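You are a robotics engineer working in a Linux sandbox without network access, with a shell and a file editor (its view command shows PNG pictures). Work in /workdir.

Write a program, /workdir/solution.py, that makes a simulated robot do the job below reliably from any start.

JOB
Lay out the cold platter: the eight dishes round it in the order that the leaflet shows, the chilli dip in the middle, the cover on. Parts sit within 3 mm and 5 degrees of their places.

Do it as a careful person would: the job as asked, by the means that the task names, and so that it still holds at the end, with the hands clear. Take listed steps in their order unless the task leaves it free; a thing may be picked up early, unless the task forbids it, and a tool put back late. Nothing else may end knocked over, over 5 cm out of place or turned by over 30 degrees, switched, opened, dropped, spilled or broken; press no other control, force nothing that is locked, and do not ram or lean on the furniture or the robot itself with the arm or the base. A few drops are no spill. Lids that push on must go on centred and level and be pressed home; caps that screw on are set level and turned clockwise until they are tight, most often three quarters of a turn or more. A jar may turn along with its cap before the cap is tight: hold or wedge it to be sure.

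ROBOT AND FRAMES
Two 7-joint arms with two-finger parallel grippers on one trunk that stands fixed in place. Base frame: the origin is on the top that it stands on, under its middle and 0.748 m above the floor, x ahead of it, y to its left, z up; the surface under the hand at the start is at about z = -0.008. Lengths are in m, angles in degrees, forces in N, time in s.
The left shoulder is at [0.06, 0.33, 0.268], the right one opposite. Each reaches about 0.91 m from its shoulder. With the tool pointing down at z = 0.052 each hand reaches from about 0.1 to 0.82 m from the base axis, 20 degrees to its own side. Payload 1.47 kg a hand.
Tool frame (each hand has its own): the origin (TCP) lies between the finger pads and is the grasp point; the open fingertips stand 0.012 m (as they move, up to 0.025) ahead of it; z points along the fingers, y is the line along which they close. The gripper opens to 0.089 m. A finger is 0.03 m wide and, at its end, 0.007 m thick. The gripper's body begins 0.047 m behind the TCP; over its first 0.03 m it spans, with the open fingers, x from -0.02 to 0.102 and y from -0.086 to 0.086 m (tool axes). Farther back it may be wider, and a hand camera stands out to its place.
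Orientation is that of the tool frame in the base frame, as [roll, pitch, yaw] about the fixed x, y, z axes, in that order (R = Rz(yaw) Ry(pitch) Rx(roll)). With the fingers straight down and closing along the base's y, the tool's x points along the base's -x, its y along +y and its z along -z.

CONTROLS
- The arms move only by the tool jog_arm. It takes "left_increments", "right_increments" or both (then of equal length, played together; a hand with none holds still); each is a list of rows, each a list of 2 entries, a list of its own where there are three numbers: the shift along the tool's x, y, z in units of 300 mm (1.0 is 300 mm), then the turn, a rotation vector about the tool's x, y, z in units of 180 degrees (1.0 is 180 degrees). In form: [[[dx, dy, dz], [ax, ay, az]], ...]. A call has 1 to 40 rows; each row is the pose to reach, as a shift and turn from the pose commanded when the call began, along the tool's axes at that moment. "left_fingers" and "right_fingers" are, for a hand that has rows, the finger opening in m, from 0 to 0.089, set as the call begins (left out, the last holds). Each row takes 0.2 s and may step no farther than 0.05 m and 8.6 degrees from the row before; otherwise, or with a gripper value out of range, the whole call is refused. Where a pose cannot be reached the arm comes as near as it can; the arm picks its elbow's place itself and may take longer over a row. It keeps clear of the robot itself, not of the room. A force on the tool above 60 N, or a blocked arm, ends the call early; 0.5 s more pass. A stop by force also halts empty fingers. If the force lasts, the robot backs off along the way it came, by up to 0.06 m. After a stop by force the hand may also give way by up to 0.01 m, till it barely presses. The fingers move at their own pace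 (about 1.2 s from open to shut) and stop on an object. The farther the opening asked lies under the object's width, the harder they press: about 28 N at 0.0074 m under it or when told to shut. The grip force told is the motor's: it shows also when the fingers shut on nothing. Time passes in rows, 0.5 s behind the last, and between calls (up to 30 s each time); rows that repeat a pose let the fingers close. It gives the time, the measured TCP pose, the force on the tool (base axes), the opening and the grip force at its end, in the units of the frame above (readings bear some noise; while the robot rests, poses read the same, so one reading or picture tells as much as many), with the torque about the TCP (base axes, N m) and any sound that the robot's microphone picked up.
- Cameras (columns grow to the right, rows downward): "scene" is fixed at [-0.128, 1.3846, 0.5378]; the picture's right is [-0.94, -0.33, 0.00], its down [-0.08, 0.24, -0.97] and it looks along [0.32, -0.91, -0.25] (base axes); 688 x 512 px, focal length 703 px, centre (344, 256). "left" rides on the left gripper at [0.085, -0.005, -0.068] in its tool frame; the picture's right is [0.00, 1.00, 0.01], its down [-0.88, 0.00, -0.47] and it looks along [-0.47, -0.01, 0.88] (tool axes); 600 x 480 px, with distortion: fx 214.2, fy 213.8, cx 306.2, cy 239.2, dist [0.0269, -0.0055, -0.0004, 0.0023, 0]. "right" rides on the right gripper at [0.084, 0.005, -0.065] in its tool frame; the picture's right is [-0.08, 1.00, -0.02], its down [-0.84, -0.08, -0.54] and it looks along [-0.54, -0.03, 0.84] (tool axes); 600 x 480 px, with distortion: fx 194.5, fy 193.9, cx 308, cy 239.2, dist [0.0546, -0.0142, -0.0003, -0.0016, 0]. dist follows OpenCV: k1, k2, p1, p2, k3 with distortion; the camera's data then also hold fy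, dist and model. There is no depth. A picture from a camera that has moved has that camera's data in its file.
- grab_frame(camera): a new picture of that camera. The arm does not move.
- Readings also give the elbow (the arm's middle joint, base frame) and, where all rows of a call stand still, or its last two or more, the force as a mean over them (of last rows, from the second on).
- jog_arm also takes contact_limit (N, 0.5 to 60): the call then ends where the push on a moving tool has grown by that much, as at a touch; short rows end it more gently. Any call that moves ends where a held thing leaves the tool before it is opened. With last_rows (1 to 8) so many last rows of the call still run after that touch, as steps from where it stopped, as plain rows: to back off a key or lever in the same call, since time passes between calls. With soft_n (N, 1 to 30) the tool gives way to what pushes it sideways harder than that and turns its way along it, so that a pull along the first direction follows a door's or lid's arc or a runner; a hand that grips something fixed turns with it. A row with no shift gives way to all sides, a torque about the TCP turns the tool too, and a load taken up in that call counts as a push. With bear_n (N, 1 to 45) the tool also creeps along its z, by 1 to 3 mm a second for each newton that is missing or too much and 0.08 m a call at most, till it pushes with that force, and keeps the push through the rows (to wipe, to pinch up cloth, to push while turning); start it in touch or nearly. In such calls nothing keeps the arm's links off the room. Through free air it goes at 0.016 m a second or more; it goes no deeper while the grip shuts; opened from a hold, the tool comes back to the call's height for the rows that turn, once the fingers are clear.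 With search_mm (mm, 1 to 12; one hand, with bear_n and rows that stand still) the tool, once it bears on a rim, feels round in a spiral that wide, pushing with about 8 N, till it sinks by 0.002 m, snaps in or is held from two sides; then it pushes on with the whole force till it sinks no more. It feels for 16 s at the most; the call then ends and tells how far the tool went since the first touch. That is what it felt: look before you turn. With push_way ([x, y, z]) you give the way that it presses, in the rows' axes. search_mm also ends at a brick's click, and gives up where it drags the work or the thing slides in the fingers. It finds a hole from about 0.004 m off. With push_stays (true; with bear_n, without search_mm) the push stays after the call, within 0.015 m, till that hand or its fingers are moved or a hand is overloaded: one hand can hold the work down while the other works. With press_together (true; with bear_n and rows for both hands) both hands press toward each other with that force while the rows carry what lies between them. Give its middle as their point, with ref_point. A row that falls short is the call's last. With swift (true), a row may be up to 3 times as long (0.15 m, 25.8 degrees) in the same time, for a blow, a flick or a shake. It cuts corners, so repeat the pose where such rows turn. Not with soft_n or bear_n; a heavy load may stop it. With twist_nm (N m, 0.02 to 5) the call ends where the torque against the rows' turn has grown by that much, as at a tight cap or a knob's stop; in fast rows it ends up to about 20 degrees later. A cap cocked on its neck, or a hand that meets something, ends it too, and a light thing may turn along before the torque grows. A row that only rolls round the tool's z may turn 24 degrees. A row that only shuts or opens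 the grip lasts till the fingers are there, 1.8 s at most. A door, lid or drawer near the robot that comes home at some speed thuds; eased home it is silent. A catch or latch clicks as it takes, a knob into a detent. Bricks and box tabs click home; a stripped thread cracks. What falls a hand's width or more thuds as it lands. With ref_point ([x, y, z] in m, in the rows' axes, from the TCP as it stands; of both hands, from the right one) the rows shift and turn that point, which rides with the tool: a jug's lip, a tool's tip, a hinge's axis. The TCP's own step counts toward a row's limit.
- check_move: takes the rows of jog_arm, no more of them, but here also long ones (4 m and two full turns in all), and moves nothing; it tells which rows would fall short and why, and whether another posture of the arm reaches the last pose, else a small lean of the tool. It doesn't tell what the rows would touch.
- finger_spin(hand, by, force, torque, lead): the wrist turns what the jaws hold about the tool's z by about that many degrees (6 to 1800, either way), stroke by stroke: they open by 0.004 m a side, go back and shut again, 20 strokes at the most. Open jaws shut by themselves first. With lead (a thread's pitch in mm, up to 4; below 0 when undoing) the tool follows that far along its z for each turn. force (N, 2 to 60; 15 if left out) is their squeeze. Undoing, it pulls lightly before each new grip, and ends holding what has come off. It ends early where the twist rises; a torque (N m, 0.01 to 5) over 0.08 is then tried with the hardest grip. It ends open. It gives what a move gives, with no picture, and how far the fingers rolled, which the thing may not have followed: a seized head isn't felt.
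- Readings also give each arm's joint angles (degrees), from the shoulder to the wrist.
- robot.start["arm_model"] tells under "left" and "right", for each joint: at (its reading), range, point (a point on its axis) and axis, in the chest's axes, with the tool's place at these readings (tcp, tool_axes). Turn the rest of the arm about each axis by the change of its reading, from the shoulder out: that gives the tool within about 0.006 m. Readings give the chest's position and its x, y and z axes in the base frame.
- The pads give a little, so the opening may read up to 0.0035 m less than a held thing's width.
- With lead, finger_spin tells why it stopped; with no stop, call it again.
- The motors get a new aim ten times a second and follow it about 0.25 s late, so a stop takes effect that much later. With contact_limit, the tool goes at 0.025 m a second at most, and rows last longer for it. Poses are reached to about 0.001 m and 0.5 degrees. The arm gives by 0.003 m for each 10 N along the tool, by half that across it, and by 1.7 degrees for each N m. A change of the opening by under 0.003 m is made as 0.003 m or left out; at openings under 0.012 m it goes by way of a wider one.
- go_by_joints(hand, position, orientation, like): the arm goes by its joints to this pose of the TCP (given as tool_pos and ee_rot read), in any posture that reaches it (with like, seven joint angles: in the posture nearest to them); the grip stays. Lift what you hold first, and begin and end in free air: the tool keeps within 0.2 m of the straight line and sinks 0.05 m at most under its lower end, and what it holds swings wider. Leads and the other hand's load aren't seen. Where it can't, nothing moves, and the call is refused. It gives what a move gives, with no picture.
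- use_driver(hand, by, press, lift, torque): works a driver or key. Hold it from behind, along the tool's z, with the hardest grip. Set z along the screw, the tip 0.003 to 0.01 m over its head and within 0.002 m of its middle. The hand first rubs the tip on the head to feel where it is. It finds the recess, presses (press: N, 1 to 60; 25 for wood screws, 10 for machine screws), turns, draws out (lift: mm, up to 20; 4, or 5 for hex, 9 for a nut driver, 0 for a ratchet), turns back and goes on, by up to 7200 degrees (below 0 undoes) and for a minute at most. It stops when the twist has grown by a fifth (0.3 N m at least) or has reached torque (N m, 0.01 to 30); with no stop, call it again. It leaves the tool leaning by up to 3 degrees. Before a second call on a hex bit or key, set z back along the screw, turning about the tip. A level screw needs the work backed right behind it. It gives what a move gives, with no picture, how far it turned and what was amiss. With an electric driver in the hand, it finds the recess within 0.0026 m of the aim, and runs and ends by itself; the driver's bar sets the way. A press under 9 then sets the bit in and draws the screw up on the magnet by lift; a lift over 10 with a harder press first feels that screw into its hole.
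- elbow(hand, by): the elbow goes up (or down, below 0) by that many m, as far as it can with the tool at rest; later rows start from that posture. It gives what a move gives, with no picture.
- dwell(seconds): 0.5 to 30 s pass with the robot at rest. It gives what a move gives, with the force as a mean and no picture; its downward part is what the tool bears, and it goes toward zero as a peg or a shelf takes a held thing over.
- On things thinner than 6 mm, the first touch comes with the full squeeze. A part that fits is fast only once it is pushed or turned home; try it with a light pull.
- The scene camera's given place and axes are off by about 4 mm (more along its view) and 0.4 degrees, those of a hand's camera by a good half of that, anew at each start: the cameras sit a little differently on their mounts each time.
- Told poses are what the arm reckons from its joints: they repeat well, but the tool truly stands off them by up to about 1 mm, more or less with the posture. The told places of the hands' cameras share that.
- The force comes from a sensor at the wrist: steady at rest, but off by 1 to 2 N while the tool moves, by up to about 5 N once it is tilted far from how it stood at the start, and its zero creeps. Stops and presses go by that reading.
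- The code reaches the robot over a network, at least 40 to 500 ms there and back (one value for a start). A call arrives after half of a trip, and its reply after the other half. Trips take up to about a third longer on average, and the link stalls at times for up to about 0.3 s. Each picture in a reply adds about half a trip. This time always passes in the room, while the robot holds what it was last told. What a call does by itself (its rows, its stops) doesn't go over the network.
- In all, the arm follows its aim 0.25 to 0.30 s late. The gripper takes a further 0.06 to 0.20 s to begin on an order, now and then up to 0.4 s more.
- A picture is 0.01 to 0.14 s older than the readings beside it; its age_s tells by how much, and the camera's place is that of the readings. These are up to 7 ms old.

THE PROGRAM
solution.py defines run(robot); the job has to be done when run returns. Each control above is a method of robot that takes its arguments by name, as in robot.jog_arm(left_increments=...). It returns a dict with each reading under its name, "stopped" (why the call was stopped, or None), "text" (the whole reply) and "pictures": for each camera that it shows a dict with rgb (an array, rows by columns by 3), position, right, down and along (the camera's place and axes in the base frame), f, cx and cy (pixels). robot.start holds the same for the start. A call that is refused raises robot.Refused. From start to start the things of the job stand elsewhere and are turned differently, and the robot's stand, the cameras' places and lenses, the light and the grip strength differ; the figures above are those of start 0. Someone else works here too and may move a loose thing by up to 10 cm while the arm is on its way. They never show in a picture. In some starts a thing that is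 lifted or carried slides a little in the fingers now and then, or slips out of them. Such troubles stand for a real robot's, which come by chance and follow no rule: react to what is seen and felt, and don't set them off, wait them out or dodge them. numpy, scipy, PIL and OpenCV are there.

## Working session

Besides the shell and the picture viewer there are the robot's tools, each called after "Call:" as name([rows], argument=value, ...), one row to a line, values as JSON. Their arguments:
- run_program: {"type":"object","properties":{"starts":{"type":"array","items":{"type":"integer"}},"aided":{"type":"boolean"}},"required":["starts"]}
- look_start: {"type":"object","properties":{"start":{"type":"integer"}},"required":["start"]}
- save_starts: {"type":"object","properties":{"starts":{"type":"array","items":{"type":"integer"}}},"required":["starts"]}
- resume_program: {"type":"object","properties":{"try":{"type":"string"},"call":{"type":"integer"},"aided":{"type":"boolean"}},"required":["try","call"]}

Start 0 reads:
clock: 0.0
left_tool_pos: [0.4627, 0.0026, 0.2813]
left_ee_rot: [180.0, 0.0, 180.0]
left_wrist_force: [0.0, 0.0, 0.0]
left_ft_torque: [0.0, 0.0, 0.0]
left_gripper_width: 0.0888
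left_grip_force: 0.0
left_joint angles: [27.2, 8.2, 12.9, 98.5, -1.9, 73.6, -139.4]
left_elbow: [0.1369, 0.2769, 0.5509]
right_tool_pos: [0.2354, -0.6897, 0.285]
right_ee_rot: [-180.0, 0.0, 180.0]
right_wrist_force: [0.0, 0.0, 0.0]
right_ft_torque: [0.0, 0.0, 0.0]
right_gripper_width: 0.0888
right_grip_force: 0.1
right_joint angles: [-82.3, -15.7, 16.3, 123.1, 4.6, 72.1, 112.0]
right_elbow: [0.0711, -0.2979, 0.564]
chest position: [0.0, -0.0, 0.2679]
chest axes: [[1.0, 0.0001, 0.0], [-0.0001, 1.0, 0.0], [0.0, 0.0, 1.0]]
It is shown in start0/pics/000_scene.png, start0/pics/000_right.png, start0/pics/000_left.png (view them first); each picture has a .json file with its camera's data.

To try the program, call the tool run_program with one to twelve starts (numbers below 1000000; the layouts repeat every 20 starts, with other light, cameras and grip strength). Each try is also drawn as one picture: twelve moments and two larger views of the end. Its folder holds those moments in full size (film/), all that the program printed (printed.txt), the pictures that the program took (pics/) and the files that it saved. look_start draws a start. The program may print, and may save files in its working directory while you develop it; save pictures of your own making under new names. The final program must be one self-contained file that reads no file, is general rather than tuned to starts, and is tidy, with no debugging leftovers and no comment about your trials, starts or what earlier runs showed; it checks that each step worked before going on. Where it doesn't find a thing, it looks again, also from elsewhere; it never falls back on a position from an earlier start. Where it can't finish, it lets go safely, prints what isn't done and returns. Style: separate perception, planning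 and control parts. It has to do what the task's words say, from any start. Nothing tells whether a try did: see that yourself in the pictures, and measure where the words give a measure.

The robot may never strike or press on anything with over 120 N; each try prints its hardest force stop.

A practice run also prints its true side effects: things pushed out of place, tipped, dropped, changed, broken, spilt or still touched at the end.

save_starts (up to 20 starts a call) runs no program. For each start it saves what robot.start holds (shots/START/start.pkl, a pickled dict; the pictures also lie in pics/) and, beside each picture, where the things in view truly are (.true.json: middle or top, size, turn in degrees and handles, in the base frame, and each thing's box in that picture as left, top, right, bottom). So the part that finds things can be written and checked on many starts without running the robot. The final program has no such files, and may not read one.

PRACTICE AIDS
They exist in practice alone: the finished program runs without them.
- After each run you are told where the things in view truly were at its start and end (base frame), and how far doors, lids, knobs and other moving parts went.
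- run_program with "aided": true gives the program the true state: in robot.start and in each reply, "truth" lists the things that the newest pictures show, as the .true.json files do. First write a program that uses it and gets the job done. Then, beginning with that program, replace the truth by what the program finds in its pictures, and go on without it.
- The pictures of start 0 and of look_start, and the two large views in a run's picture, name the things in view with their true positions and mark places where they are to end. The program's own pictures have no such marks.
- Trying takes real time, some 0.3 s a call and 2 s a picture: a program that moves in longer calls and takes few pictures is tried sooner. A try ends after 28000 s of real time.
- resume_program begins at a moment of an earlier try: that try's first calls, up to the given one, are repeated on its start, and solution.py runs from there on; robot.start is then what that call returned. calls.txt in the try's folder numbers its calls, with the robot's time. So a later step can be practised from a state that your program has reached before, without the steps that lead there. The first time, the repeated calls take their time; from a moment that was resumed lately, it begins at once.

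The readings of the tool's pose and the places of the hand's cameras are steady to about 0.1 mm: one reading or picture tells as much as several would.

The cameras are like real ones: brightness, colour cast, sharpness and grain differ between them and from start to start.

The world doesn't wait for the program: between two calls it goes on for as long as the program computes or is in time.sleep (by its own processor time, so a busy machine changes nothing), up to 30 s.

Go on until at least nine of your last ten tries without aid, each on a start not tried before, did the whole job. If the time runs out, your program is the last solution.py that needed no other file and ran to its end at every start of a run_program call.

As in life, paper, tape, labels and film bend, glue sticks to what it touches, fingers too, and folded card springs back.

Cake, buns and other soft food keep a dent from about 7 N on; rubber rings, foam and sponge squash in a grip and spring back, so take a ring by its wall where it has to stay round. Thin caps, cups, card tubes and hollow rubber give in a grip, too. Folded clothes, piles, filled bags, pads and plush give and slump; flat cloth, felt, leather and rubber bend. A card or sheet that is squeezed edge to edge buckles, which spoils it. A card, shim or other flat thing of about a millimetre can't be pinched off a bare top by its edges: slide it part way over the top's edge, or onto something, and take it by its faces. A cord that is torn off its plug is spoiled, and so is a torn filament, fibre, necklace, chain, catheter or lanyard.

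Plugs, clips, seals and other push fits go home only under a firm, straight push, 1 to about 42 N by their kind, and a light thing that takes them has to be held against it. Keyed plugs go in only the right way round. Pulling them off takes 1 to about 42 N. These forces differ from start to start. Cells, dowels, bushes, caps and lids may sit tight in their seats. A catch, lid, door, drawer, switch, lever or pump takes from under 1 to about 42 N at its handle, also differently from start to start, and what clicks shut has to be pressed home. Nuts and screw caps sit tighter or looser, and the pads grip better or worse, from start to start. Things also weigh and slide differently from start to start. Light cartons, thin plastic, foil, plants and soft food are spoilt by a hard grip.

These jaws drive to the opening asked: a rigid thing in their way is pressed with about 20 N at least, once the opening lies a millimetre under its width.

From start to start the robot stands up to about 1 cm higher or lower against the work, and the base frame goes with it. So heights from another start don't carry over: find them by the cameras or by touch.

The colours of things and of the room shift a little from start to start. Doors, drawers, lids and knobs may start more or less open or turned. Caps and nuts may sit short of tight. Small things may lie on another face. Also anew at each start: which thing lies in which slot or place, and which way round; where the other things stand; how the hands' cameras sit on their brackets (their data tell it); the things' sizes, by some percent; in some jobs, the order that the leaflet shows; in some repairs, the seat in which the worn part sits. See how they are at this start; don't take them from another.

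```bash
cd /workdir; ls -laR . | head -50; cat start0/pics/*.json; nproc; free -g; python3 -c "import cv2, numpy, scipy; print(cv2.__version__, numpy.__version__, scipy.__version__)"
```

```text
.:
total 16
drwxr-xr-x  4 agent agent 4096 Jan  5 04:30 .
drwxr-xr-x 22 root  root  4096 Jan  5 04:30 ..
drwxr-xr-x  2 agent agent 4096 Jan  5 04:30 pics
drwxr-xr-x  3 agent agent 4096 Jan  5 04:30 start0

./pics:
total 8
drwxr-xr-x 2 agent agent 4096 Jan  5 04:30 .
drwxr-xr-x 4 agent agent 4096 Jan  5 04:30 ..

./start0:
total 12
drwxr-xr-x 3 agent agent 4096 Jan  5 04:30 .
drwxr-xr-x 4 agent agent 4096 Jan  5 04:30 ..
drwxr-xr-x 2 agent agent 4096 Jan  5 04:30 pics

./start0/pics:
total 1356
drwxr-xr-x 2 agent agent   4096 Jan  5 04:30 .
drwxr-xr-x 3 agent agent   4096 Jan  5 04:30 ..
-rw-r--r-- 1 agent agent    274 Jan  1  1970 000_left.json
-rw-r--r-- 1 agent agent 450602 Jan  1  1970 000_left.png
-rw-r--r-- 1 agent agent    280 Jan  1  1970 000_right.json
-rw-r--r-- 1 agent agent 344804 Jan  1  1970 000_right.png
-rw-r--r-- 1 agent agent    198 Jan  1  1970 000_scene.json
-rw-r--r-- 1 agent agent 563319 Jan  1  1970 000_scene.png
{"position": [0.3781, -0.0028, 0.3502], "right": [0.0006, 0.9999, -0.0113], "down": [0.8827, 0.0048, 0.47], "along": [0.47, -0.0102, -0.8826], "f": 214.2, "cx": 306.2, "cy": 239.2, "fy": 213.8, "dist": [0.0269, -0.0055, -0.0004, 0.0023, 0], "model": "radial", "age_s": 0.05}{"position": [0.1519, -0.6849, 0.3502], "right": [0.0826, 0.9964, 0.0169], "down": [0.8382, -0.0787, 0.5397], "along": [0.5391, -0.0304, -0.8417], "f": 194.5, "cx": 308.0, "cy": 239.2, "fy": 193.9, "dist": [0.0546, -0.0142, -0.0003, -0.0016, 0], "model": "radial", "age_s": 0.029}{"position": [-0.128, 1.3846, 0.5378], "right": [-0.9438, -0.3306, 0.0], "down": [-0.0824, 0.2352, -0.9685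], "along": [0.3202, -0.914, -0.2492], "f": 703.4, "cx": 344.0, "cy": 256.0, "age_s": 0.101}2
               total        used        free      shared  buff/cache   available
Mem:               3           0           3           0           0           3
Swap:              0           0           0
4.12.0 2.3.5 1.16.1
```

View /workdir/start0/pics/000_scene.png

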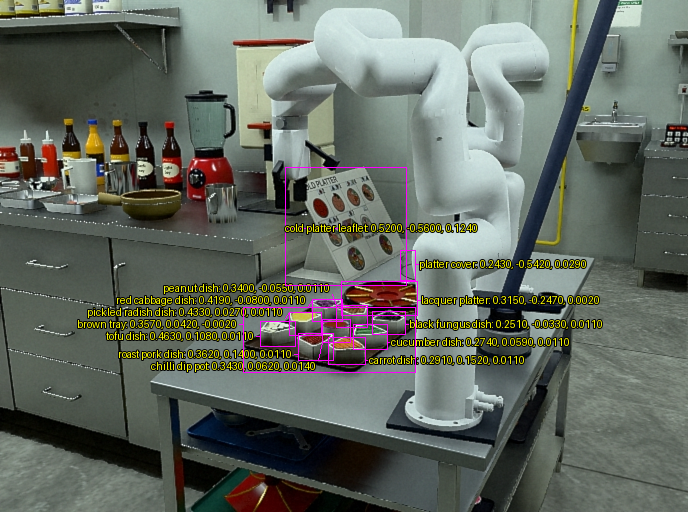

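View /workdir/start0/pics/000_left.png

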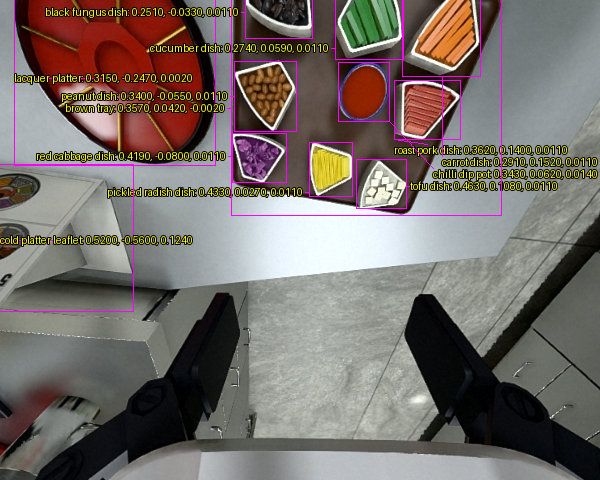

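View /workdir/start0/pics/000_right.png

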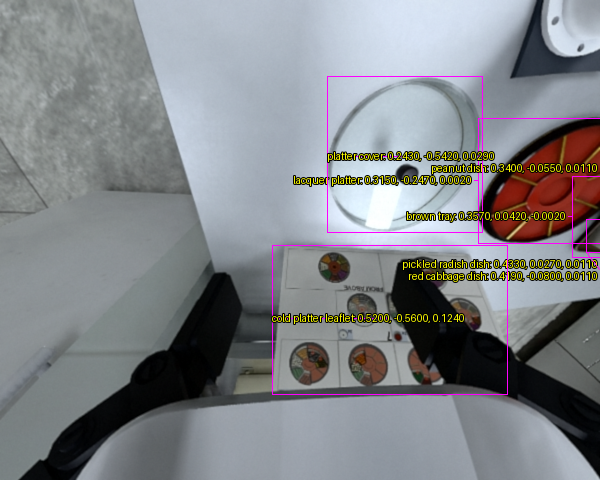

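Call:
save_starts(starts=[0,1,2,3,4,5,6,7,8,9,10,11,12,13,14,15,16,17,18,19])

```text
shots/0: start.pkl, pics/000_scene.true.json, pics/000_right.true.json, pics/000_left.true.json
shots/1: start.pkl, pics/000_scene.true.json, pics/000_right.true.json, pics/000_left.true.json
shots/2: start.pkl, pics/000_scene.true.json, pics/000_right.true.json, pics/000_left.true.json
shots/3: start.pkl, pics/000_scene.true.json, pics/000_right.true.json, pics/000_left.true.json
shots/4: start.pkl, pics/000_scene.true.json, pics/000_right.true.json, pics/000_left.true.json
shots/5: start.pkl, pics/000_scene.true.json, pics/000_right.true.json, pics/000_left.true.json
shots/6: start.pkl, pics/000_scene.true.json, pics/000_right.true.json, pics/000_left.true.json
shots/7: start.pkl, pics/000_scene.true.json, pics/000_right.true.json, pics/000_left.true.json
shots/8: start.pkl, pics/000_scene.true.json, pics/000_right.true.json, pics/000_left.true.json
shots/9: start.pkl, pics/000_scene.true.json, pics/000_right.true.json, pics/000_left.true.json
shots/10: start.pkl, pics/000_scene.true.json, pics/000_right.true.json, pics/000_left.true.json
shots/11: start.pkl, pics/000_scene.true.json, pics/000_right.true.json, pics/000_left.true.json
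shots/12: start.pkl, pics/000_scene.true.json, pics/000_right.true.json, pics/000_left.true.json
shots/13: start.pkl, pics/000_scene.true.json, pics/000_right.true.json, pics/000_left.true.json
shots/14: start.pkl, pics/000_scene.true.json, pics/000_right.true.json, pics/000_left.true.json
shots/15: start.pkl, pics/000_scene.true.json, pics/000_right.true.json, pics/000_left.true.json
shots/16: start.pkl, pics/000_scene.true.json, pics/000_right.true.json, pics/000_left.true.json
shots/17: start.pkl, pics/000_scene.true.json, pics/000_right.true.json, pics/000_left.true.json
shots/18: start.pkl, pics/000_scene.true.json, pics/000_right.true.json, pics/000_left.true.json
shots/19: start.pkl, pics/000_scene.true.json, pics/000_right.true.json, pics/000_left.true.json
```

```bash
cd /workdir; ls shots/0 shots/0/pics; cat shots/0/pics/000_scene.true.json; echo; cat shots/0/pics/000_right.true.json; echo; python3 -c "
import pickle
s=pickle.load(open('shots/0/start.pkl','rb'))
for k,v in s.items():
    if k=='pictures':
        for c,p in v.items(): print(c,{a:(b if a!='rgb' else b.shape) for a,b in p.items()})
    else: print(k,v)
"
```

```text
shots/0:
pics
start.pkl

shots/0/pics:
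000_left.json
000_left.png
000_left.true.json
000_right.json
000_right.png
000_right.true.json
000_scene.json
000_scene.png
000_scene.true.json
{"time_s": 0.0, "things": [{"name": "lacquer platter", "centre": [0.315, -0.247, 0.002], "size": [0.23, 0.23, 0.021], "yaw": -90.0, "tilt": 0, "foot_top_z": [-0.008, 0.012], "box": [341, 281, 417, 315]}, {"name": "roast pork dish", "centre": [0.362, 0.14, 0.011], "size": [0.074, 0.06, 0.03], "yaw": 78.0, "tilt": 0, "foot_top_z": [-0.005, 0.026], "box": [298, 333, 333, 360]}, {"name": "cucumber dish", "centre": [0.274, 0.059, 0.011], "size": [0.074, 0.06, 0.03], "yaw": 33.0, "tilt": 0, "foot_top_z": [-0.005, 0.026], "box": [353, 324, 387, 349]}, {"name": "tofu dish", "centre": [0.463, 0.108, 0.011], "size": [0.074, 0.06, 0.03], "yaw": 166.0, "tilt": 0, "foot_top_z": [-0.005, 0.026], "box": [260, 321, 295, 346]}, {"name": "carrot dish", "centre": [0.291, 0.152, 0.011], "size": [0.074, 0.06, 0.03], "yaw": 140.0, "tilt": 0, "foot_top_z": [-0.005, 0.026], "box": [328, 337, 365, 364]}, {"name": "black fungus dish", "centre": [0.251, -0.033, 0.011], "size": [0.074, 0.06, 0.03], "yaw": -106.0, "tilt": 0, "foot_top_z": [-0.005, 0.026], "box": [372, 311, 405, 334]}, {"name": "pickled radish dish", "centre": [0.433, 0.027, 0.011], "size": [0.074, 0.06, 0.03], "yaw": -174.0, "tilt": 0, "foot_top_z": [-0.005, 0.026], "box": [289, 312, 321, 335]}, {"name": "peanut dish", "centre": [0.34, -0.055, 0.011], "size": [0.074, 0.06, 0.03], "yaw": -146.0, "tilt": 0, "foot_top_z": [-0.005, 0.026], "box": [336, 305, 367, 327]}, {"name": "red cabbage dish", "centre": [0.419, -0.08, 0.011], "size": [0.074, 0.06, 0.03], "yaw": 75.0, "tilt": 0, "foot_top_z": [-0.005, 0.026], "box": [312, 299, 342, 321]}, {"name": "chilli dip pot", "centre": [0.343, 0.062, 0.014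], "size": [0.059, 0.059, 0.037], "yaw": -61.0, "tilt": 0, "foot_top_z": [-0.005, 0.032], "box": [322, 319, 350, 342]}, {"name": "platter cover", "centre": [0.243, -0.542, 0.029], "size": [0.225, 0.225, 0.075], "yaw": -153.0, "tilt": 0, "foot_top_z": [-0.008, 0.067], "box": [400, 250, 415, 280]}, {"name": "brown tray", "centre": [0.357, 0.042, -0.002], "size": [0.3, 0.266, 0.013], "yaw": -100.0, "tilt": 0, "foot_top_z": [-0.008, 0.004], "box": [243, 307, 415, 372]}, {"name": "cold platter leaflet", "centre": [0.52, -0.56, 0.124], "size": [0.42, 0.193, 0.265], "yaw": -99.0, "tilt": 0, "foot_top_z": [-0.008, 0.257], "box": [285, 167, 406, 285]}]}
{"time_s": 0.0, "things": [{"name": "lacquer platter", "centre": [0.315, -0.247, 0.002], "size": [0.23, 0.23, 0.021], "yaw": -90.0, "tilt": 0, "foot_top_z": [-0.008, 0.012], "box": [478, 118, 636, 243]}, {"name": "roast pork dish", "centre": [0.362, 0.14, 0.011], "size": [0.074, 0.06, 0.03], "yaw": 78.0, "tilt": 0, "foot_top_z": [-0.005, 0.026]}, {"name": "cucumber dish", "centre": [0.274, 0.059, 0.011], "size": [0.074, 0.06, 0.03], "yaw": 33.0, "tilt": 0, "foot_top_z": [-0.005, 0.026]}, {"name": "tofu dish", "centre": [0.463, 0.108, 0.011], "size": [0.074, 0.06, 0.03], "yaw": 166.0, "tilt": 0, "foot_top_z": [-0.005, 0.026]}, {"name": "carrot dish", "centre": [0.291, 0.152, 0.011], "size": [0.074, 0.06, 0.03], "yaw": 140.0, "tilt": 0, "foot_top_z": [-0.005, 0.026]}, {"name": "black fungus dish", "centre": [0.251, -0.033, 0.011], "size": [0.074, 0.06, 0.03], "yaw": -106.0, "tilt": 0, "foot_top_z": [-0.005, 0.026]}, {"name": "pickled radish dish", "centre": [0.433, 0.027, 0.011], "size": [0.074, 0.06, 0.03], "yaw": -174.0, "tilt": 0, "foot_top_z": [-0.005, 0.026], "box": [628, 239, 636, 252]}, {"name": "peanut dish", "centre": [0.34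, -0.055, 0.011], "size": [0.074, 0.06, 0.03], "yaw": -146.0, "tilt": 0, "foot_top_z": [-0.005, 0.026], "box": [627, 186, 636, 217]}, {"name": "red cabbage dish", "centre": [0.419, -0.08, 0.011], "size": [0.074, 0.06, 0.03], "yaw": 75.0, "tilt": 0, "foot_top_z": [-0.005, 0.026], "box": [586, 219, 636, 252]}, {"name": "chilli dip pot", "centre": [0.343, 0.062, 0.014], "size": [0.059, 0.059, 0.037], "yaw": -61.0, "tilt": 0, "foot_top_z": [-0.005, 0.032]}, {"name": "platter cover", "centre": [0.243, -0.542, 0.029], "size": [0.225, 0.225, 0.075], "yaw": -153.0, "tilt": 0, "foot_top_z": [-0.008, 0.067], "box": [327, 76, 482, 232]}, {"name": "brown tray", "centre": [0.357, 0.042, -0.002], "size": [0.3, 0.266, 0.013], "yaw": -100.0, "tilt": 0, "foot_top_z": [-0.008, 0.004], "box": [572, 176, 636, 257]}, {"name": "cold platter leaflet", "centre": [0.52, -0.56, 0.124], "size": [0.42, 0.193, 0.265], "yaw": -99.0, "tilt": 0, "foot_top_z": [-0.008, 0.257], "box": [272, 245, 507, 394]}]}
stopped None
text clock: 0.0
left_tool_pos: [0.4627, 0.0026, 0.2813]
left_ee_rot: [180.0, 0.0, 180.0]
left_wrist_force: [0.0, 0.0, 0.0]
left_ft_torque: [0.0, 0.0, 0.0]
left_gripper_width: 0.0888
left_grip_force: 0.0
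left_joint angles: [27.2, 8.2, 12.9, 98.5, -1.9, 73.6, -139.4]
left_elbow: [0.1369, 0.2769, 0.5509]
right_tool_pos: [0.2354, -0.6897, 0.285]
right_ee_rot: [-180.0, 0.0, 180.0]
right_wrist_force: [0.0, 0.0, 0.0]
right_ft_torque: [0.0, 0.0, 0.0]
right_gripper_width: 0.0888
right_grip_force: 0.1
right_joint angles: [-82.3, -15.7, 16.3, 123.1, 4.6, 72.1, 112.0]
right_elbow: [0.0711, -0.2979, 0.564]
chest position: [0.0, -0.0, 0.2679]
chest axes: [[1.0, 0.0001, 0.0], [-0.0001, 1.0, 0.0], [0.0, 0.0, 1.0]]
clock 0.0
left_tool_pos [0.4627, 0.0026, 0.2813]
left_ee_rot [180.0, 0.0, 180.0]
left_wrist_force [0.0, 0.0, 0.0]
left_ft_torque [0.0, 0.0, 0.0]
left_gripper_width 0.0888
left_grip_force 0.0
left_joint angles [27.2, 8.2, 12.9, 98.5, -1.9, 73.6, -139.4]
left_elbow [0.1369, 0.2769, 0.5509]
right_tool_pos [0.2354, -0.6897, 0.285]
right_ee_rot [-180.0, 0.0, 180.0]
right_wrist_force [0.0, 0.0, 0.0]
right_ft_torque [0.0, 0.0, 0.0]
right_gripper_width 0.0888
right_grip_force 0.1
right_joint angles [-82.3, -15.7, 16.3, 123.1, 4.6, 72.1, 112.0]
right_elbow [0.0711, -0.2979, 0.564]
chest position [0.0, -0.0, 0.2679]
chest axes [[1.0, 0.0001, 0.0], [-0.0001, 1.0, 0.0], [0.0, 0.0, 1.0]]
scene {'position': array([-0.128 ,  1.3846,  0.5378]), 'right': array([-0.9438, -0.3306,  0.    ]), 'down': array([-0.0824,  0.2352, -0.9685]), 'along': array([ 0.3202, -0.914 , -0.2492]), 'f': 703.4, 'cx': 344.0, 'cy': 256.0, 'age_s': 0.101, 'rgb': (512, 688, 3)}
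right {'position': array([ 0.1519, -0.6849,  0.3502]), 'right': array([0.0826, 0.9964, 0.0169]), 'down': array([ 0.8382, -0.0787,  0.5397]), 'along': array([ 0.5391, -0.0304, -0.8417]), 'f': 194.5, 'cx': 308.0, 'cy': 239.2, 'fy': 193.9, 'dist': array([ 0.0546, -0.0142, -0.0003, -0.0016,  0.    ]), 'model': 'radial', 'age_s': 0.029, 'rgb': (480, 600, 3)}
left {'position': array([ 0.3781, -0.0028,  0.3502]), 'right': array([ 6.000e-04,  9.999e-01, -1.130e-02]), 'down': array([0.8827, 0.0048, 0.47  ]), 'along': array([ 0.47  , -0.0102, -0.8826]), 'f': 214.2, 'cx': 306.2, 'cy': 239.2, 'fy': 213.8, 'dist': array([ 0.0269, -0.0055, -0.0004,  0.0023,  0.    ]), 'model': 'radial', 'age_s': 0.05, 'rgb': (480, 600, 3)}
arm_model {'left': {'at': [27.22, 8.17, 12.88, 98.48, -1.91, 73.56, -139.44], 'range': [[-175.0, 175.0], [-116.0, 118.0], [-175.0, 175.0], [-3.0, 181.0], [-175.0, 175.0], [-95.0, 178.0], [-175.0, 175.0]], 'point': [[0.06, 0.33, 0.0], [0.06, 0.33, 0.0], [0.097, 0.311, 0.2901], [0.1367, 0.2774, 0.2828], [0.4048, 0.0517, 0.2602], [0.4048, 0.0517, 0.2602], [0.4626, 0.0023, 0.1632]], 'axis': [[0.0, 0.0, -1.0], [0.4575, 0.8892, 0.0], [-0.1264, 0.065, -0.9899], [0.6422, 0.7659, -0.0317], [-0.7292, 0.6231, 0.283], [0.6497, 0.7602, 0.0003], [-0.0001, -0.0002, 1.0]], 'slides': [False, False, False, False, False, False, False], 'tcp': [0.4626, 0.0023, 0.0134], 'tool_axes': [[-1.0, -0.0007, -0.0001], [-0.0007, 1.0, 0.0002], [0.0001, 0.0002, -1.0]]}, 'right': {'at': [-82.32, -15.68, 16.27, 123.07, 4.56, 72.09, 111.96], 'range': [[-175.0, 175.0], [-116.0, 118.0], [-175.0, 175.0], [-3.0, 181.0], [-175.0, 175.0], [-95.0, 178.0], [-175.0, 175.0]], 'point': [[0.06, -0.33, 0.0], [0.06, -0.33, 0.0], [0.0494, -0.2515, 0.2821], [0.0705, -0.2976, 0.2958], [0.207, -0.6196, 0.2637], [0.207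, -0.6196, 0.2637], [0.2354, -0.69, 0.1667]], 'axis': [[0.0, 0.0, 1.0], [0.991, 0.1337, 0.0], [-0.0361, 0.2678, 0.9628], [0.9153, 0.3957, -0.0757], [0.3559, -0.8823, -0.308], [0.9274, 0.3742, -0.0001], [-0.0002, 0.0004, -1.0]], 'slides': [False, False, False, False, False, False, False], 'tcp': [0.2354, -0.69, 0.0169], 'tool_axes': [[-1.0, -0.0002, 0.0002], [-0.0002, 1.0, 0.0004], [-0.0002, 0.0004, -1.0]]}}
```

```bash
cd /workdir; cat > /tmp/a.py <<'E'
import json,pickle,numpy as np
for s in range(20):
    th={}
    for c in ['scene','left','right']:
        for t in json.load(open(f'shots/{s}/pics/000_{c}.true.json'))['things']: th[t['name']]=t
    st=pickle.load(open(f'shots/{s}/start.pkl','rb'))
    print(s, st['left_tool_pos'], st['right_tool_pos'],len(th), st['left_joint angles'])
    for n in ['lacquer platter','platter cover','brown tray','cold platter leaflet','chilli dip pot','tofu dish']:
        t=th.get(n)
        if t: print('    ',n,t['centre'],t['size'],t['yaw'],t['foot_top_z'])
    print('    ',[n for n in th if n not in ['lacquer platter','platter cover','brown tray','cold platter leaflet','chilli dip pot']])
E
python3 /tmp/a.py
python3 -c "
from PIL import Image
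for c in ['scene','left','right']:
    ims=[Image.open(f'shots/{s}/pics/000_{c}.png') for s in range(12)]
    w,h=ims[0].size
    M=Image.new('RGB',(w*4,h*3))
    for i,m in enumerate(ims): M.paste(m,(i%4*w,i//4*h))
    M.resize((2000,int(2000*h*3/(w*4)))).save(f'/tmp/m_{c}.png')
"
```

```text
0 [0.4627, 0.0026, 0.2813] [0.2354, -0.6897, 0.285] 13 [27.2, 8.2, 12.9, 98.5, -1.9, 73.6, -139.4]
     lacquer platter [0.315, -0.247, 0.002] [0.23, 0.23, 0.021] -90.0 [-0.008, 0.012]
     platter cover [0.243, -0.542, 0.029] [0.225, 0.225, 0.075] -153.0 [-0.008, 0.067]
     brown tray [0.357, 0.042, -0.002] [0.3, 0.266, 0.013] -100.0 [-0.008, 0.004]
     cold platter leaflet [0.52, -0.56, 0.124] [0.42, 0.193, 0.265] -99.0 [-0.008, 0.257]
     chilli dip pot [0.343, 0.062, 0.014] [0.059, 0.059, 0.037] -61.0 [-0.005, 0.032]
     tofu dish [0.463, 0.108, 0.011] [0.074, 0.06, 0.03] 166.0 [-0.005, 0.026]
     ['roast pork dish', 'cucumber dish', 'tofu dish', 'carrot dish', 'black fungus dish', 'pickled radish dish', 'peanut dish', 'red cabbage dish']
1 [0.4234, 0.3776, 0.2471] [0.4628, 0.0079, 0.2413] 13 [-37.3, -23.3, 26.3, 134.2, 10.9, 67.3, 163.0]
     lacquer platter [0.346, -0.018, 0.003] [0.216, 0.216, 0.019] -106.0 [-0.006, 0.013]
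     platter cover [0.274, -0.303, 0.029] [0.211, 0.211, 0.07] -47.0 [-0.006, 0.064]
     brown tray [0.417, 0.263, 0.0] [0.309, 0.275, 0.013] -93.0 [-0.006, 0.007]
     cold platter leaflet [0.583, -0.313, 0.126] [0.42, 0.193, 0.265] -92.0 [-0.006, 0.259]
     chilli dip pot [0.427, 0.256, 0.015] [0.055, 0.055, 0.035] -157.0 [-0.002, 0.032]
     tofu dish [0.431, 0.357, 0.012] [0.069, 0.056, 0.028] -131.0 [-0.002, 0.026]
     ['roast pork dish', 'cucumber dish', 'tofu dish', 'carrot dish', 'black fungus dish', 'pickled radish dish', 'peanut dish', 'red cabbage dish']
2 [0.4517, 0.2435, 0.2631] [0.4198, -0.1939, 0.2574] 13 [76.3, -26.9, -54.5, 125.0, -22.7, 72.9, -147.9]
     lacquer platter [0.344, -0.104, 0.007] [0.211, 0.211, 0.019] 152.0 [-0.003, 0.016]
     platter cover [0.392, -0.476, 0.032] [0.207, 0.207, 0.069] -30.0 [-0.003, 0.066]
     brown tray [0.361, 0.227, 0.004] [0.301, 0.267, 0.013] -90.0 [-0.003, 0.01]
     cold platter leaflet [0.654, -0.396, 0.13] [0.42, 0.193, 0.265] -89.0 [-0.003, 0.263]
     chilli dip pot [0.37, 0.237, 0.018] [0.054, 0.054, 0.034] -96.0 [0.001, 0.035]
     tofu dish [0.297, 0.226, 0.015] [0.068, 0.055, 0.028] 127.0 [0.001, 0.029]
     ['roast pork dish', 'cucumber dish', 'tofu dish', 'carrot dish', 'black fungus dish', 'pickled radish dish', 'peanut dish', 'red cabbage dish']
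3 [0.3933, 0.3256, 0.2851] [0.4617, -0.0333, 0.3027] 15 [-46.8, -37.3, 36.7, 133.2, 21.7, 79.0, 159.6]
     lacquer platter [0.271, -0.062, 0.004] [0.224, 0.224, 0.02] -91.0 [-0.006, 0.014]
     platter cover [0.291, -0.34, 0.031] [0.219, 0.219, 0.073] -95.0 [-0.006, 0.067]
     brown tray [0.314, 0.234, 0.001] [0.306, 0.272, 0.013] -88.0 [-0.006, 0.007]
     cold platter leaflet [0.579, -0.36, 0.127] [0.42, 0.193, 0.265] -88.0 [-0.006, 0.26]
     chilli dip pot [0.323, 0.246, 0.016] [0.057, 0.057, 0.036] -118.0 [-0.002, 0.034]
     tofu dish [0.395, 0.321, 0.013] [0.072, 0.058, 0.029] 172.0 [-0.002, 0.028]
     ['roast pork dish', 'cucumber dish', 'tofu dish', 'carrot dish', 'black fungus dish', 'pickled radish dish', 'peanut dish', 'red cabbage dish', 'jug', 'blue tray']
4 [0.4451, 0.2858, 0.2417] [0.3711, -0.1247, 0.3187] 13 [77.6, -36.5, -59.1, 129.5, -32.1, 74.0, -145.8]
     lacquer platter [0.371, -0.09, 0.009] [0.232, 0.232, 0.021] -99.0 [-0.002, 0.019]
     platter cover [0.27, -0.428, 0.036] [0.227, 0.227, 0.076] -127.0 [-0.002, 0.074]
     brown tray [0.411, 0.249, 0.004] [0.292, 0.259, 0.012] -100.0 [-0.002, 0.011]
     cold platter leaflet [0.581, -0.357, 0.131] [0.42, 0.193, 0.265] -103.0 [-0.002, 0.264]
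     chilli dip pot [0.417, 0.235, 0.021] [0.059, 0.059, 0.037] 155.0 [0.002, 0.039]
     tofu dish [0.504, 0.33, 0.017] [0.074, 0.06, 0.031] -152.0 [0.002, 0.033]
     ['roast pork dish', 'cucumber dish', 'tofu dish', 'carrot dish', 'black fungus dish', 'pickled radish dish', 'peanut dish', 'red cabbage dish']
5 [0.4899, 0.4346, 0.2423] [0.456, -0.0789, 0.2682] 12 [-65.6, -8.8, 49.5, 120.7, 7.4, 65.3, 160.3]
     lacquer platter [0.245, -0.08, 0.003] [0.213, 0.213, 0.019] 24.0 [-0.007, 0.012]
     platter cover [0.256, -0.417, 0.028] [0.209, 0.209, 0.07] -170.0 [-0.007, 0.063]
     brown tray [0.29, 0.285, 0.0] [0.296, 0.262, 0.012] -91.0 [-0.007, 0.006]
     cold platter leaflet [0.525, -0.333, 0.126] [0.42, 0.193, 0.265] -96.0 [-0.007, 0.259]
     chilli dip pot [0.286, 0.303, 0.014] [0.054, 0.054, 0.034] 166.0 [-0.003, 0.031]
     tofu dish [0.282, 0.397, 0.011] [0.068, 0.055, 0.028] -144.0 [-0.003, 0.025]
     ['cucumber dish', 'tofu dish', 'carrot dish', 'black fungus dish', 'pickled radish dish', 'peanut dish', 'red cabbage dish']
6 [0.4552, 0.2781, 0.2383] [0.3768, -0.107, 0.3364] 13 [87.1, -42.2, -64.5, 127.2, -38.3, 77.2, -140.3]
     lacquer platter [0.379, -0.168, 0.01] [0.24, 0.24, 0.021] 1.0 [-0.001, 0.02]
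     platter cover [0.421, -0.511, 0.038] [0.235, 0.235, 0.078] -45.0 [-0.001, 0.077]
     brown tray [0.311, 0.222, 0.005] [0.296, 0.263, 0.012] -79.0 [-0.001, 0.011]
     cold platter leaflet [0.631, -0.171, 0.132] [0.42, 0.193, 0.265] -78.0 [-0.001, 0.264]
     chilli dip pot [0.311, 0.222, 0.022] [0.061, 0.061, 0.039] 179.0 [0.003, 0.041]
     tofu dish [0.293, 0.306, 0.019] [0.077, 0.062, 0.032] -165.0 [0.003, 0.034]
     ['roast pork dish', 'cucumber dish', 'tofu dish', 'carrot dish', 'black fungus dish', 'pickled radish dish', 'peanut dish', 'red cabbage dish']
7 [0.4676, 0.3671, 0.2334] [0.3807, -0.0922, 0.3387] 13 [80.7, -46.6, -68.1, 125.0, -42.9, 80.1, -149.8]
     lacquer platter [0.3, -0.055, 0.005] [0.218, 0.218, 0.019] -137.0 [-0.004, 0.015]
     platter cover [0.287, -0.377, 0.031] [0.213, 0.213, 0.071] -93.0 [-0.004, 0.067]
     brown tray [0.392, 0.275, 0.002] [0.288, 0.255, 0.012] -95.0 [-0.004, 0.008]
     cold platter leaflet [0.614, -0.278, 0.128] [0.42, 0.193, 0.265] -95.0 [-0.004, 0.261]
     chilli dip pot [0.392, 0.275, 0.017] [0.055, 0.055, 0.035] 26.0 [-0.001, 0.034]
     tofu dish [0.397, 0.378, 0.014] [0.07, 0.057, 0.029] -92.0 [-0.001, 0.028]
     ['roast pork dish', 'cucumber dish', 'tofu dish', 'carrot dish', 'black fungus dish', 'pickled radish dish', 'peanut dish', 'red cabbage dish']
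8 [0.3819, 0.0866, 0.3299] [0.417, -0.2002, 0.3039] 13 [42.9, -14.8, -5.0, 115.5, -1.3, 79.2, -141.8]
     lacquer platter [0.362, -0.182, 0.0] [0.214, 0.214, 0.019] 68.0 [-0.01, 0.009]
     platter cover [0.393, -0.515, 0.025] [0.209, 0.209, 0.07] 107.0 [-0.01, 0.06]
     brown tray [0.301, 0.131, -0.004] [0.288, 0.256, 0.012] -84.0 [-0.01, 0.002]
     cold platter leaflet [0.67, -0.349, 0.123] [0.42, 0.193, 0.265] -77.0 [-0.01, 0.256]
     chilli dip pot [0.314, 0.116, 0.011] [0.054, 0.054, 0.034] 0.0 [-0.006, 0.028]
     tofu dish [0.401, 0.061, 0.008] [0.068, 0.055, 0.028] 168.0 [-0.006, 0.022]
     ['roast pork dish', 'cucumber dish', 'tofu dish', 'carrot dish', 'black fungus dish', 'pickled radish dish', 'peanut dish', 'red cabbage dish']
9 [0.4353, 0.1577, 0.2563] [0.4409, -0.1403, 0.2923] 13 [47.3, -12.8, -20.8, 124.8, -4.9, 67.2, -151.2]
     lacquer platter [0.331, -0.172, 0.003] [0.232, 0.232, 0.021] 18.0 [-0.008, 0.013]
     platter cover [0.232, -0.448, 0.03] [0.227, 0.227, 0.076] 77.0 [-0.008, 0.068]
     brown tray [0.358, 0.15, -0.001] [0.291, 0.258, 0.012] -91.0 [-0.008, 0.005]
     cold platter leaflet [0.564, -0.424, 0.125] [0.42, 0.193, 0.265] -97.0 [-0.008, 0.258]
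     chilli dip pot [0.352, 0.142, 0.015] [0.059, 0.059, 0.037] 167.0 [-0.004, 0.033]
     tofu dish [0.357, 0.04, 0.011] [0.074, 0.06, 0.031] 49.0 [-0.004, 0.027]
     ['roast pork dish', 'cucumber dish', 'tofu dish', 'carrot dish', 'black fungus dish', 'pickled radish dish', 'peanut dish', 'red cabbage dish']
10 [0.4757, 0.2434, 0.239] [0.3833, -0.082, 0.315] 13 [101.6, -47.1, -70.3, 121.4, -44.1, 81.6, -132.8]
     lacquer platter [0.31, -0.1, 0.006] [0.217, 0.217, 0.019] 2.0 [-0.004, 0.016]
     platter cover [0.298, -0.424, 0.032] [0.213, 0.213, 0.071] -114.0 [-0.004, 0.067]
     brown tray [0.325, 0.247, 0.003] [0.301, 0.267, 0.013] -105.0 [-0.004, 0.009]
     cold platter leaflet [0.57, -0.413, 0.129] [0.42, 0.193, 0.265] -88.0 [-0.004, 0.262]
     chilli dip pot [0.329, 0.262, 0.018] [0.055, 0.055, 0.035] 76.0 [0.0, 0.035]
     tofu dish [0.243, 0.269, 0.015] [0.07, 0.056, 0.029] -159.0 [0.0, 0.029]
     ['roast pork dish', 'cucumber dish', 'tofu dish', 'carrot dish', 'black fungus dish', 'pickled radish dish', 'peanut dish', 'red cabbage dish']
11 [0.4314, 0.479, 0.3176] [0.4609, -0.0315, 0.3181] 13 [-71.7, -21.7, 41.6, 117.7, 14.5, 79.2, 145.1]
     lacquer platter [0.327, 0.004, 0.003] [0.239, 0.239, 0.021] -87.0 [-0.008, 0.014]
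     platter cover [0.332, -0.304, 0.031] [0.234, 0.234, 0.078] -47.0 [-0.008, 0.07]
     brown tray [0.322, 0.304, -0.001] [0.307, 0.273, 0.013] -83.0 [-0.008, 0.005]
     cold platter leaflet [0.613, -0.105, 0.125] [0.42, 0.193, 0.265] -81.0 [-0.008, 0.258]
     chilli dip pot [0.336, 0.304, 0.015] [0.061, 0.061, 0.038] 63.0 [-0.004, 0.035]
     tofu dish [0.385, 0.395, 0.012] [0.077, 0.062, 0.032] -177.0 [-0.004, 0.028]
     ['roast pork dish', 'cucumber dish', 'tofu dish', 'carrot dish', 'black fungus dish', 'pickled radish dish', 'peanut dish', 'red cabbage dish']
12 [0.4604, -0.048, 0.2581] [0.3586, -0.4757, 0.3304] 13 [27.4, 15.4, 18.5, 93.4, -5.1, 72.0, -133.2]
     lacquer platter [0.305, -0.284, 0.005] [0.23, 0.23, 0.021] -71.0 [-0.006, 0.015]
     platter cover [0.209, -0.622, 0.032] [0.225, 0.225, 0.075] -147.0 [-0.006, 0.069]
     brown tray [0.364, 0.025, 0.001] [0.307, 0.273, 0.013] -97.0 [-0.006, 0.007]
     cold platter leaflet [0.552, -0.521, 0.127] [0.42, 0.193, 0.265] -98.0 [-0.006, 0.26]
     chilli dip pot [0.373, 0.024, 0.017] [0.059, 0.059, 0.037] 55.0 [-0.002, 0.035]
     tofu dish [0.376, 0.112, 0.013] [0.074, 0.06, 0.03] -60.0 [-0.002, 0.029]
     ['roast pork dish', 'cucumber dish', 'tofu dish', 'carrot dish', 'black fungus dish', 'pickled radish dish', 'peanut dish', 'red cabbage dish']
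13 [0.4256, 0.1829, 0.3082] [0.437, -0.1516, 0.2748] 13 [72.8, -23.7, -42.2, 120.2, -16.0, 78.2, -143.6]
     lacquer platter [0.371, -0.123, 0.01] [0.226, 0.226, 0.02] -124.0 [0.0, 0.02]
     platter cover [0.342, -0.47, 0.037] [0.221, 0.221, 0.074] 172.0 [0.0, 0.074]
     brown tray [0.324, 0.198, 0.006] [0.31, 0.275, 0.013] -86.0 [0.0, 0.013]
     cold platter leaflet [0.662, -0.275, 0.132] [0.42, 0.193, 0.265] -81.0 [0.0, 0.265]
     chilli dip pot [0.33, 0.188, 0.022] [0.058, 0.058, 0.036] 17.0 [0.004, 0.04]
     tofu dish [0.242, 0.207, 0.019] [0.073, 0.059, 0.03] -133.0 [0.004, 0.034]
     ['roast pork dish', 'cucumber dish', 'tofu dish', 'carrot dish', 'black fungus dish', 'pickled radish dish', 'peanut dish', 'red cabbage dish']
14 [0.4461, 0.4466, 0.2558] [0.4597, -0.0551, 0.2639] 14 [-50.2, -16.1, 30.3, 126.6, 8.7, 67.5, 155.8]
     lacquer platter [0.309, -0.053, 0.005] [0.216, 0.216, 0.019] 50.0 [-0.004, 0.015]
     platter cover [0.286, -0.376, 0.031] [0.211, 0.211, 0.07] 170.0 [-0.004, 0.066]
     brown tray [0.388, 0.309, 0.002] [0.287, 0.254, 0.012] -91.0 [-0.004, 0.008]
     cold platter leaflet [0.566, -0.316, 0.128] [0.42, 0.193, 0.265] -102.0 [-0.004, 0.261]
     chilli dip pot [0.4, 0.313, 0.017] [0.055, 0.055, 0.035] -7.0 [-0.001, 0.034]
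     tofu dish [0.382, 0.224, 0.013] [0.069, 0.056, 0.028] -85.0 [-0.001, 0.028]
     ['roast pork dish', 'cucumber dish', 'tofu dish', 'carrot dish', 'black fungus dish', 'pickled radish dish', 'peanut dish', 'red cabbage dish', 'jug']
15 [0.3142, 0.6397, 0.3271] [0.3846, -0.0733, 0.3043] 11 [-68.4, -15.9, 15.3, 116.4, 4.2, 78.9, 125.6]
     lacquer platter [0.34, -0.081, 0.002] [0.23, 0.23, 0.021] -147.0 [-0.009, 0.012]
     platter cover [0.326, -0.423, 0.029] [0.225, 0.225, 0.075] 82.0 [-0.009, 0.066]
     chilli dip pot [0.376, 0.265, 0.014] [0.059, 0.059, 0.037] -4.0 [-0.005, 0.032]
     tofu dish [0.44, 0.369, 0.01] [0.074, 0.06, 0.03] 36.0 [-0.005, 0.026]
     ['roast pork dish', 'cucumber dish', 'tofu dish', 'carrot dish', 'black fungus dish', 'pickled radish dish', 'peanut dish', 'red cabbage dish']
16 [0.3831, 0.0834, 0.3265] [0.4485, -0.2657, 0.2402] 14 [43.8, -14.1, -5.6, 115.3, -1.4, 78.8, -141.3]
     lacquer platter [0.332, -0.229, 0.009] [0.225, 0.225, 0.02] -120.0 [-0.001, 0.019]
     platter cover [0.23, -0.555, 0.035] [0.22, 0.22, 0.073] -65.0 [-0.001, 0.072]
     brown tray [0.352, 0.126, 0.005] [0.293, 0.26, 0.012] -94.0 [-0.001, 0.011]
     cold platter leaflet [0.604, -0.399, 0.131] [0.42, 0.193, 0.265] -93.0 [-0.001, 0.264]
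     chilli dip pot [0.337, 0.108, 0.021] [0.057, 0.057, 0.036] -22.0 [0.003, 0.039]
     tofu dish [0.263, 0.03, 0.017] [0.072, 0.058, 0.03] 90.0 [0.003, 0.032]
     ['roast pork dish', 'cucumber dish', 'tofu dish', 'carrot dish', 'black fungus dish', 'pickled radish dish', 'peanut dish', 'red cabbage dish', 'jug']
17 [0.415, 0.2939, 0.2492] [0.3752, -0.1125, 0.343] 13 [72.7, -42.8, -53.0, 133.5, -33.7, 78.0, -143.7]
     lacquer platter [0.32, -0.052, 0.006] [0.222, 0.222, 0.02] 2.0 [-0.004, 0.016]
     platter cover [0.283, -0.403, 0.032] [0.217, 0.217, 0.072] 68.0 [-0.004, 0.068]
     brown tray [0.389, 0.247, 0.002] [0.297, 0.264, 0.012] -94.0 [-0.004, 0.008]
     cold platter leaflet [0.588, -0.38, 0.128] [0.42, 0.193, 0.265] -92.0 [-0.004, 0.261]
     chilli dip pot [0.384, 0.235, 0.017] [0.057, 0.057, 0.036] 85.0 [0.0, 0.035]
     tofu dish [0.468, 0.257, 0.014] [0.071, 0.058, 0.029] -105.0 [0.0, 0.029]
     ['roast pork dish', 'cucumber dish', 'tofu dish', 'carrot dish', 'black fungus dish', 'pickled radish dish', 'peanut dish', 'red cabbage dish']
18 [0.4405, 0.1423, 0.2574] [0.3824, -0.2607, 0.3366] 13 [46.7, -10.2, -19.1, 122.4, -3.6, 67.3, -150.7]
     lacquer platter [0.372, -0.18, 0.007] [0.211, 0.211, 0.019] 157.0 [-0.003, 0.016]
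     platter cover [0.549, -0.511, 0.032] [0.207, 0.207, 0.069] 111.0 [-0.003, 0.066]
     brown tray [0.218, 0.129, 0.004] [0.298, 0.265, 0.013] -64.0 [-0.003, 0.01]
     cold platter leaflet [0.736, -0.189, 0.13] [0.42, 0.193, 0.265] -58.0 [-0.003, 0.263]
     chilli dip pot [0.208, 0.121, 0.018] [0.054, 0.054, 0.034] -62.0 [0.001, 0.035]
     tofu dish [0.112, 0.175, 0.015] [0.068, 0.055, 0.028] -57.0 [0.001, 0.029]
     ['roast pork dish', 'cucumber dish', 'tofu dish', 'carrot dish', 'black fungus dish', 'pickled radish dish', 'peanut dish', 'red cabbage dish']
19 [0.4613, 0.3245, 0.2503] [0.4402, -0.142, 0.2767] 13 [78.8, -39.2, -63.2, 125.5, -35.3, 77.3, -149.3]
     lacquer platter [0.36, -0.068, 0.007] [0.222, 0.222, 0.02] -129.0 [-0.003, 0.017]
     platter cover [0.259, -0.416, 0.034] [0.217, 0.217, 0.072] 82.0 [-0.003, 0.07]
     brown tray [0.433, 0.256, 0.004] [0.295, 0.262, 0.012] -96.0 [-0.003, 0.01]
     cold platter leaflet [0.592, -0.36, 0.13] [0.42, 0.193, 0.265] -98.0 [-0.003, 0.263]
     chilli dip pot [0.44, 0.247, 0.019] [0.056, 0.056, 0.036] -14.0 [0.001, 0.037]
     tofu dish [0.426, 0.332, 0.016] [0.071, 0.058, 0.029] -147.0 [0.001, 0.03]
     ['roast pork dish', 'cucumber dish', 'tofu dish', 'carrot dish', 'black fungus dish', 'pickled radish dish', 'peanut dish', 'red cabbage dish']
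```

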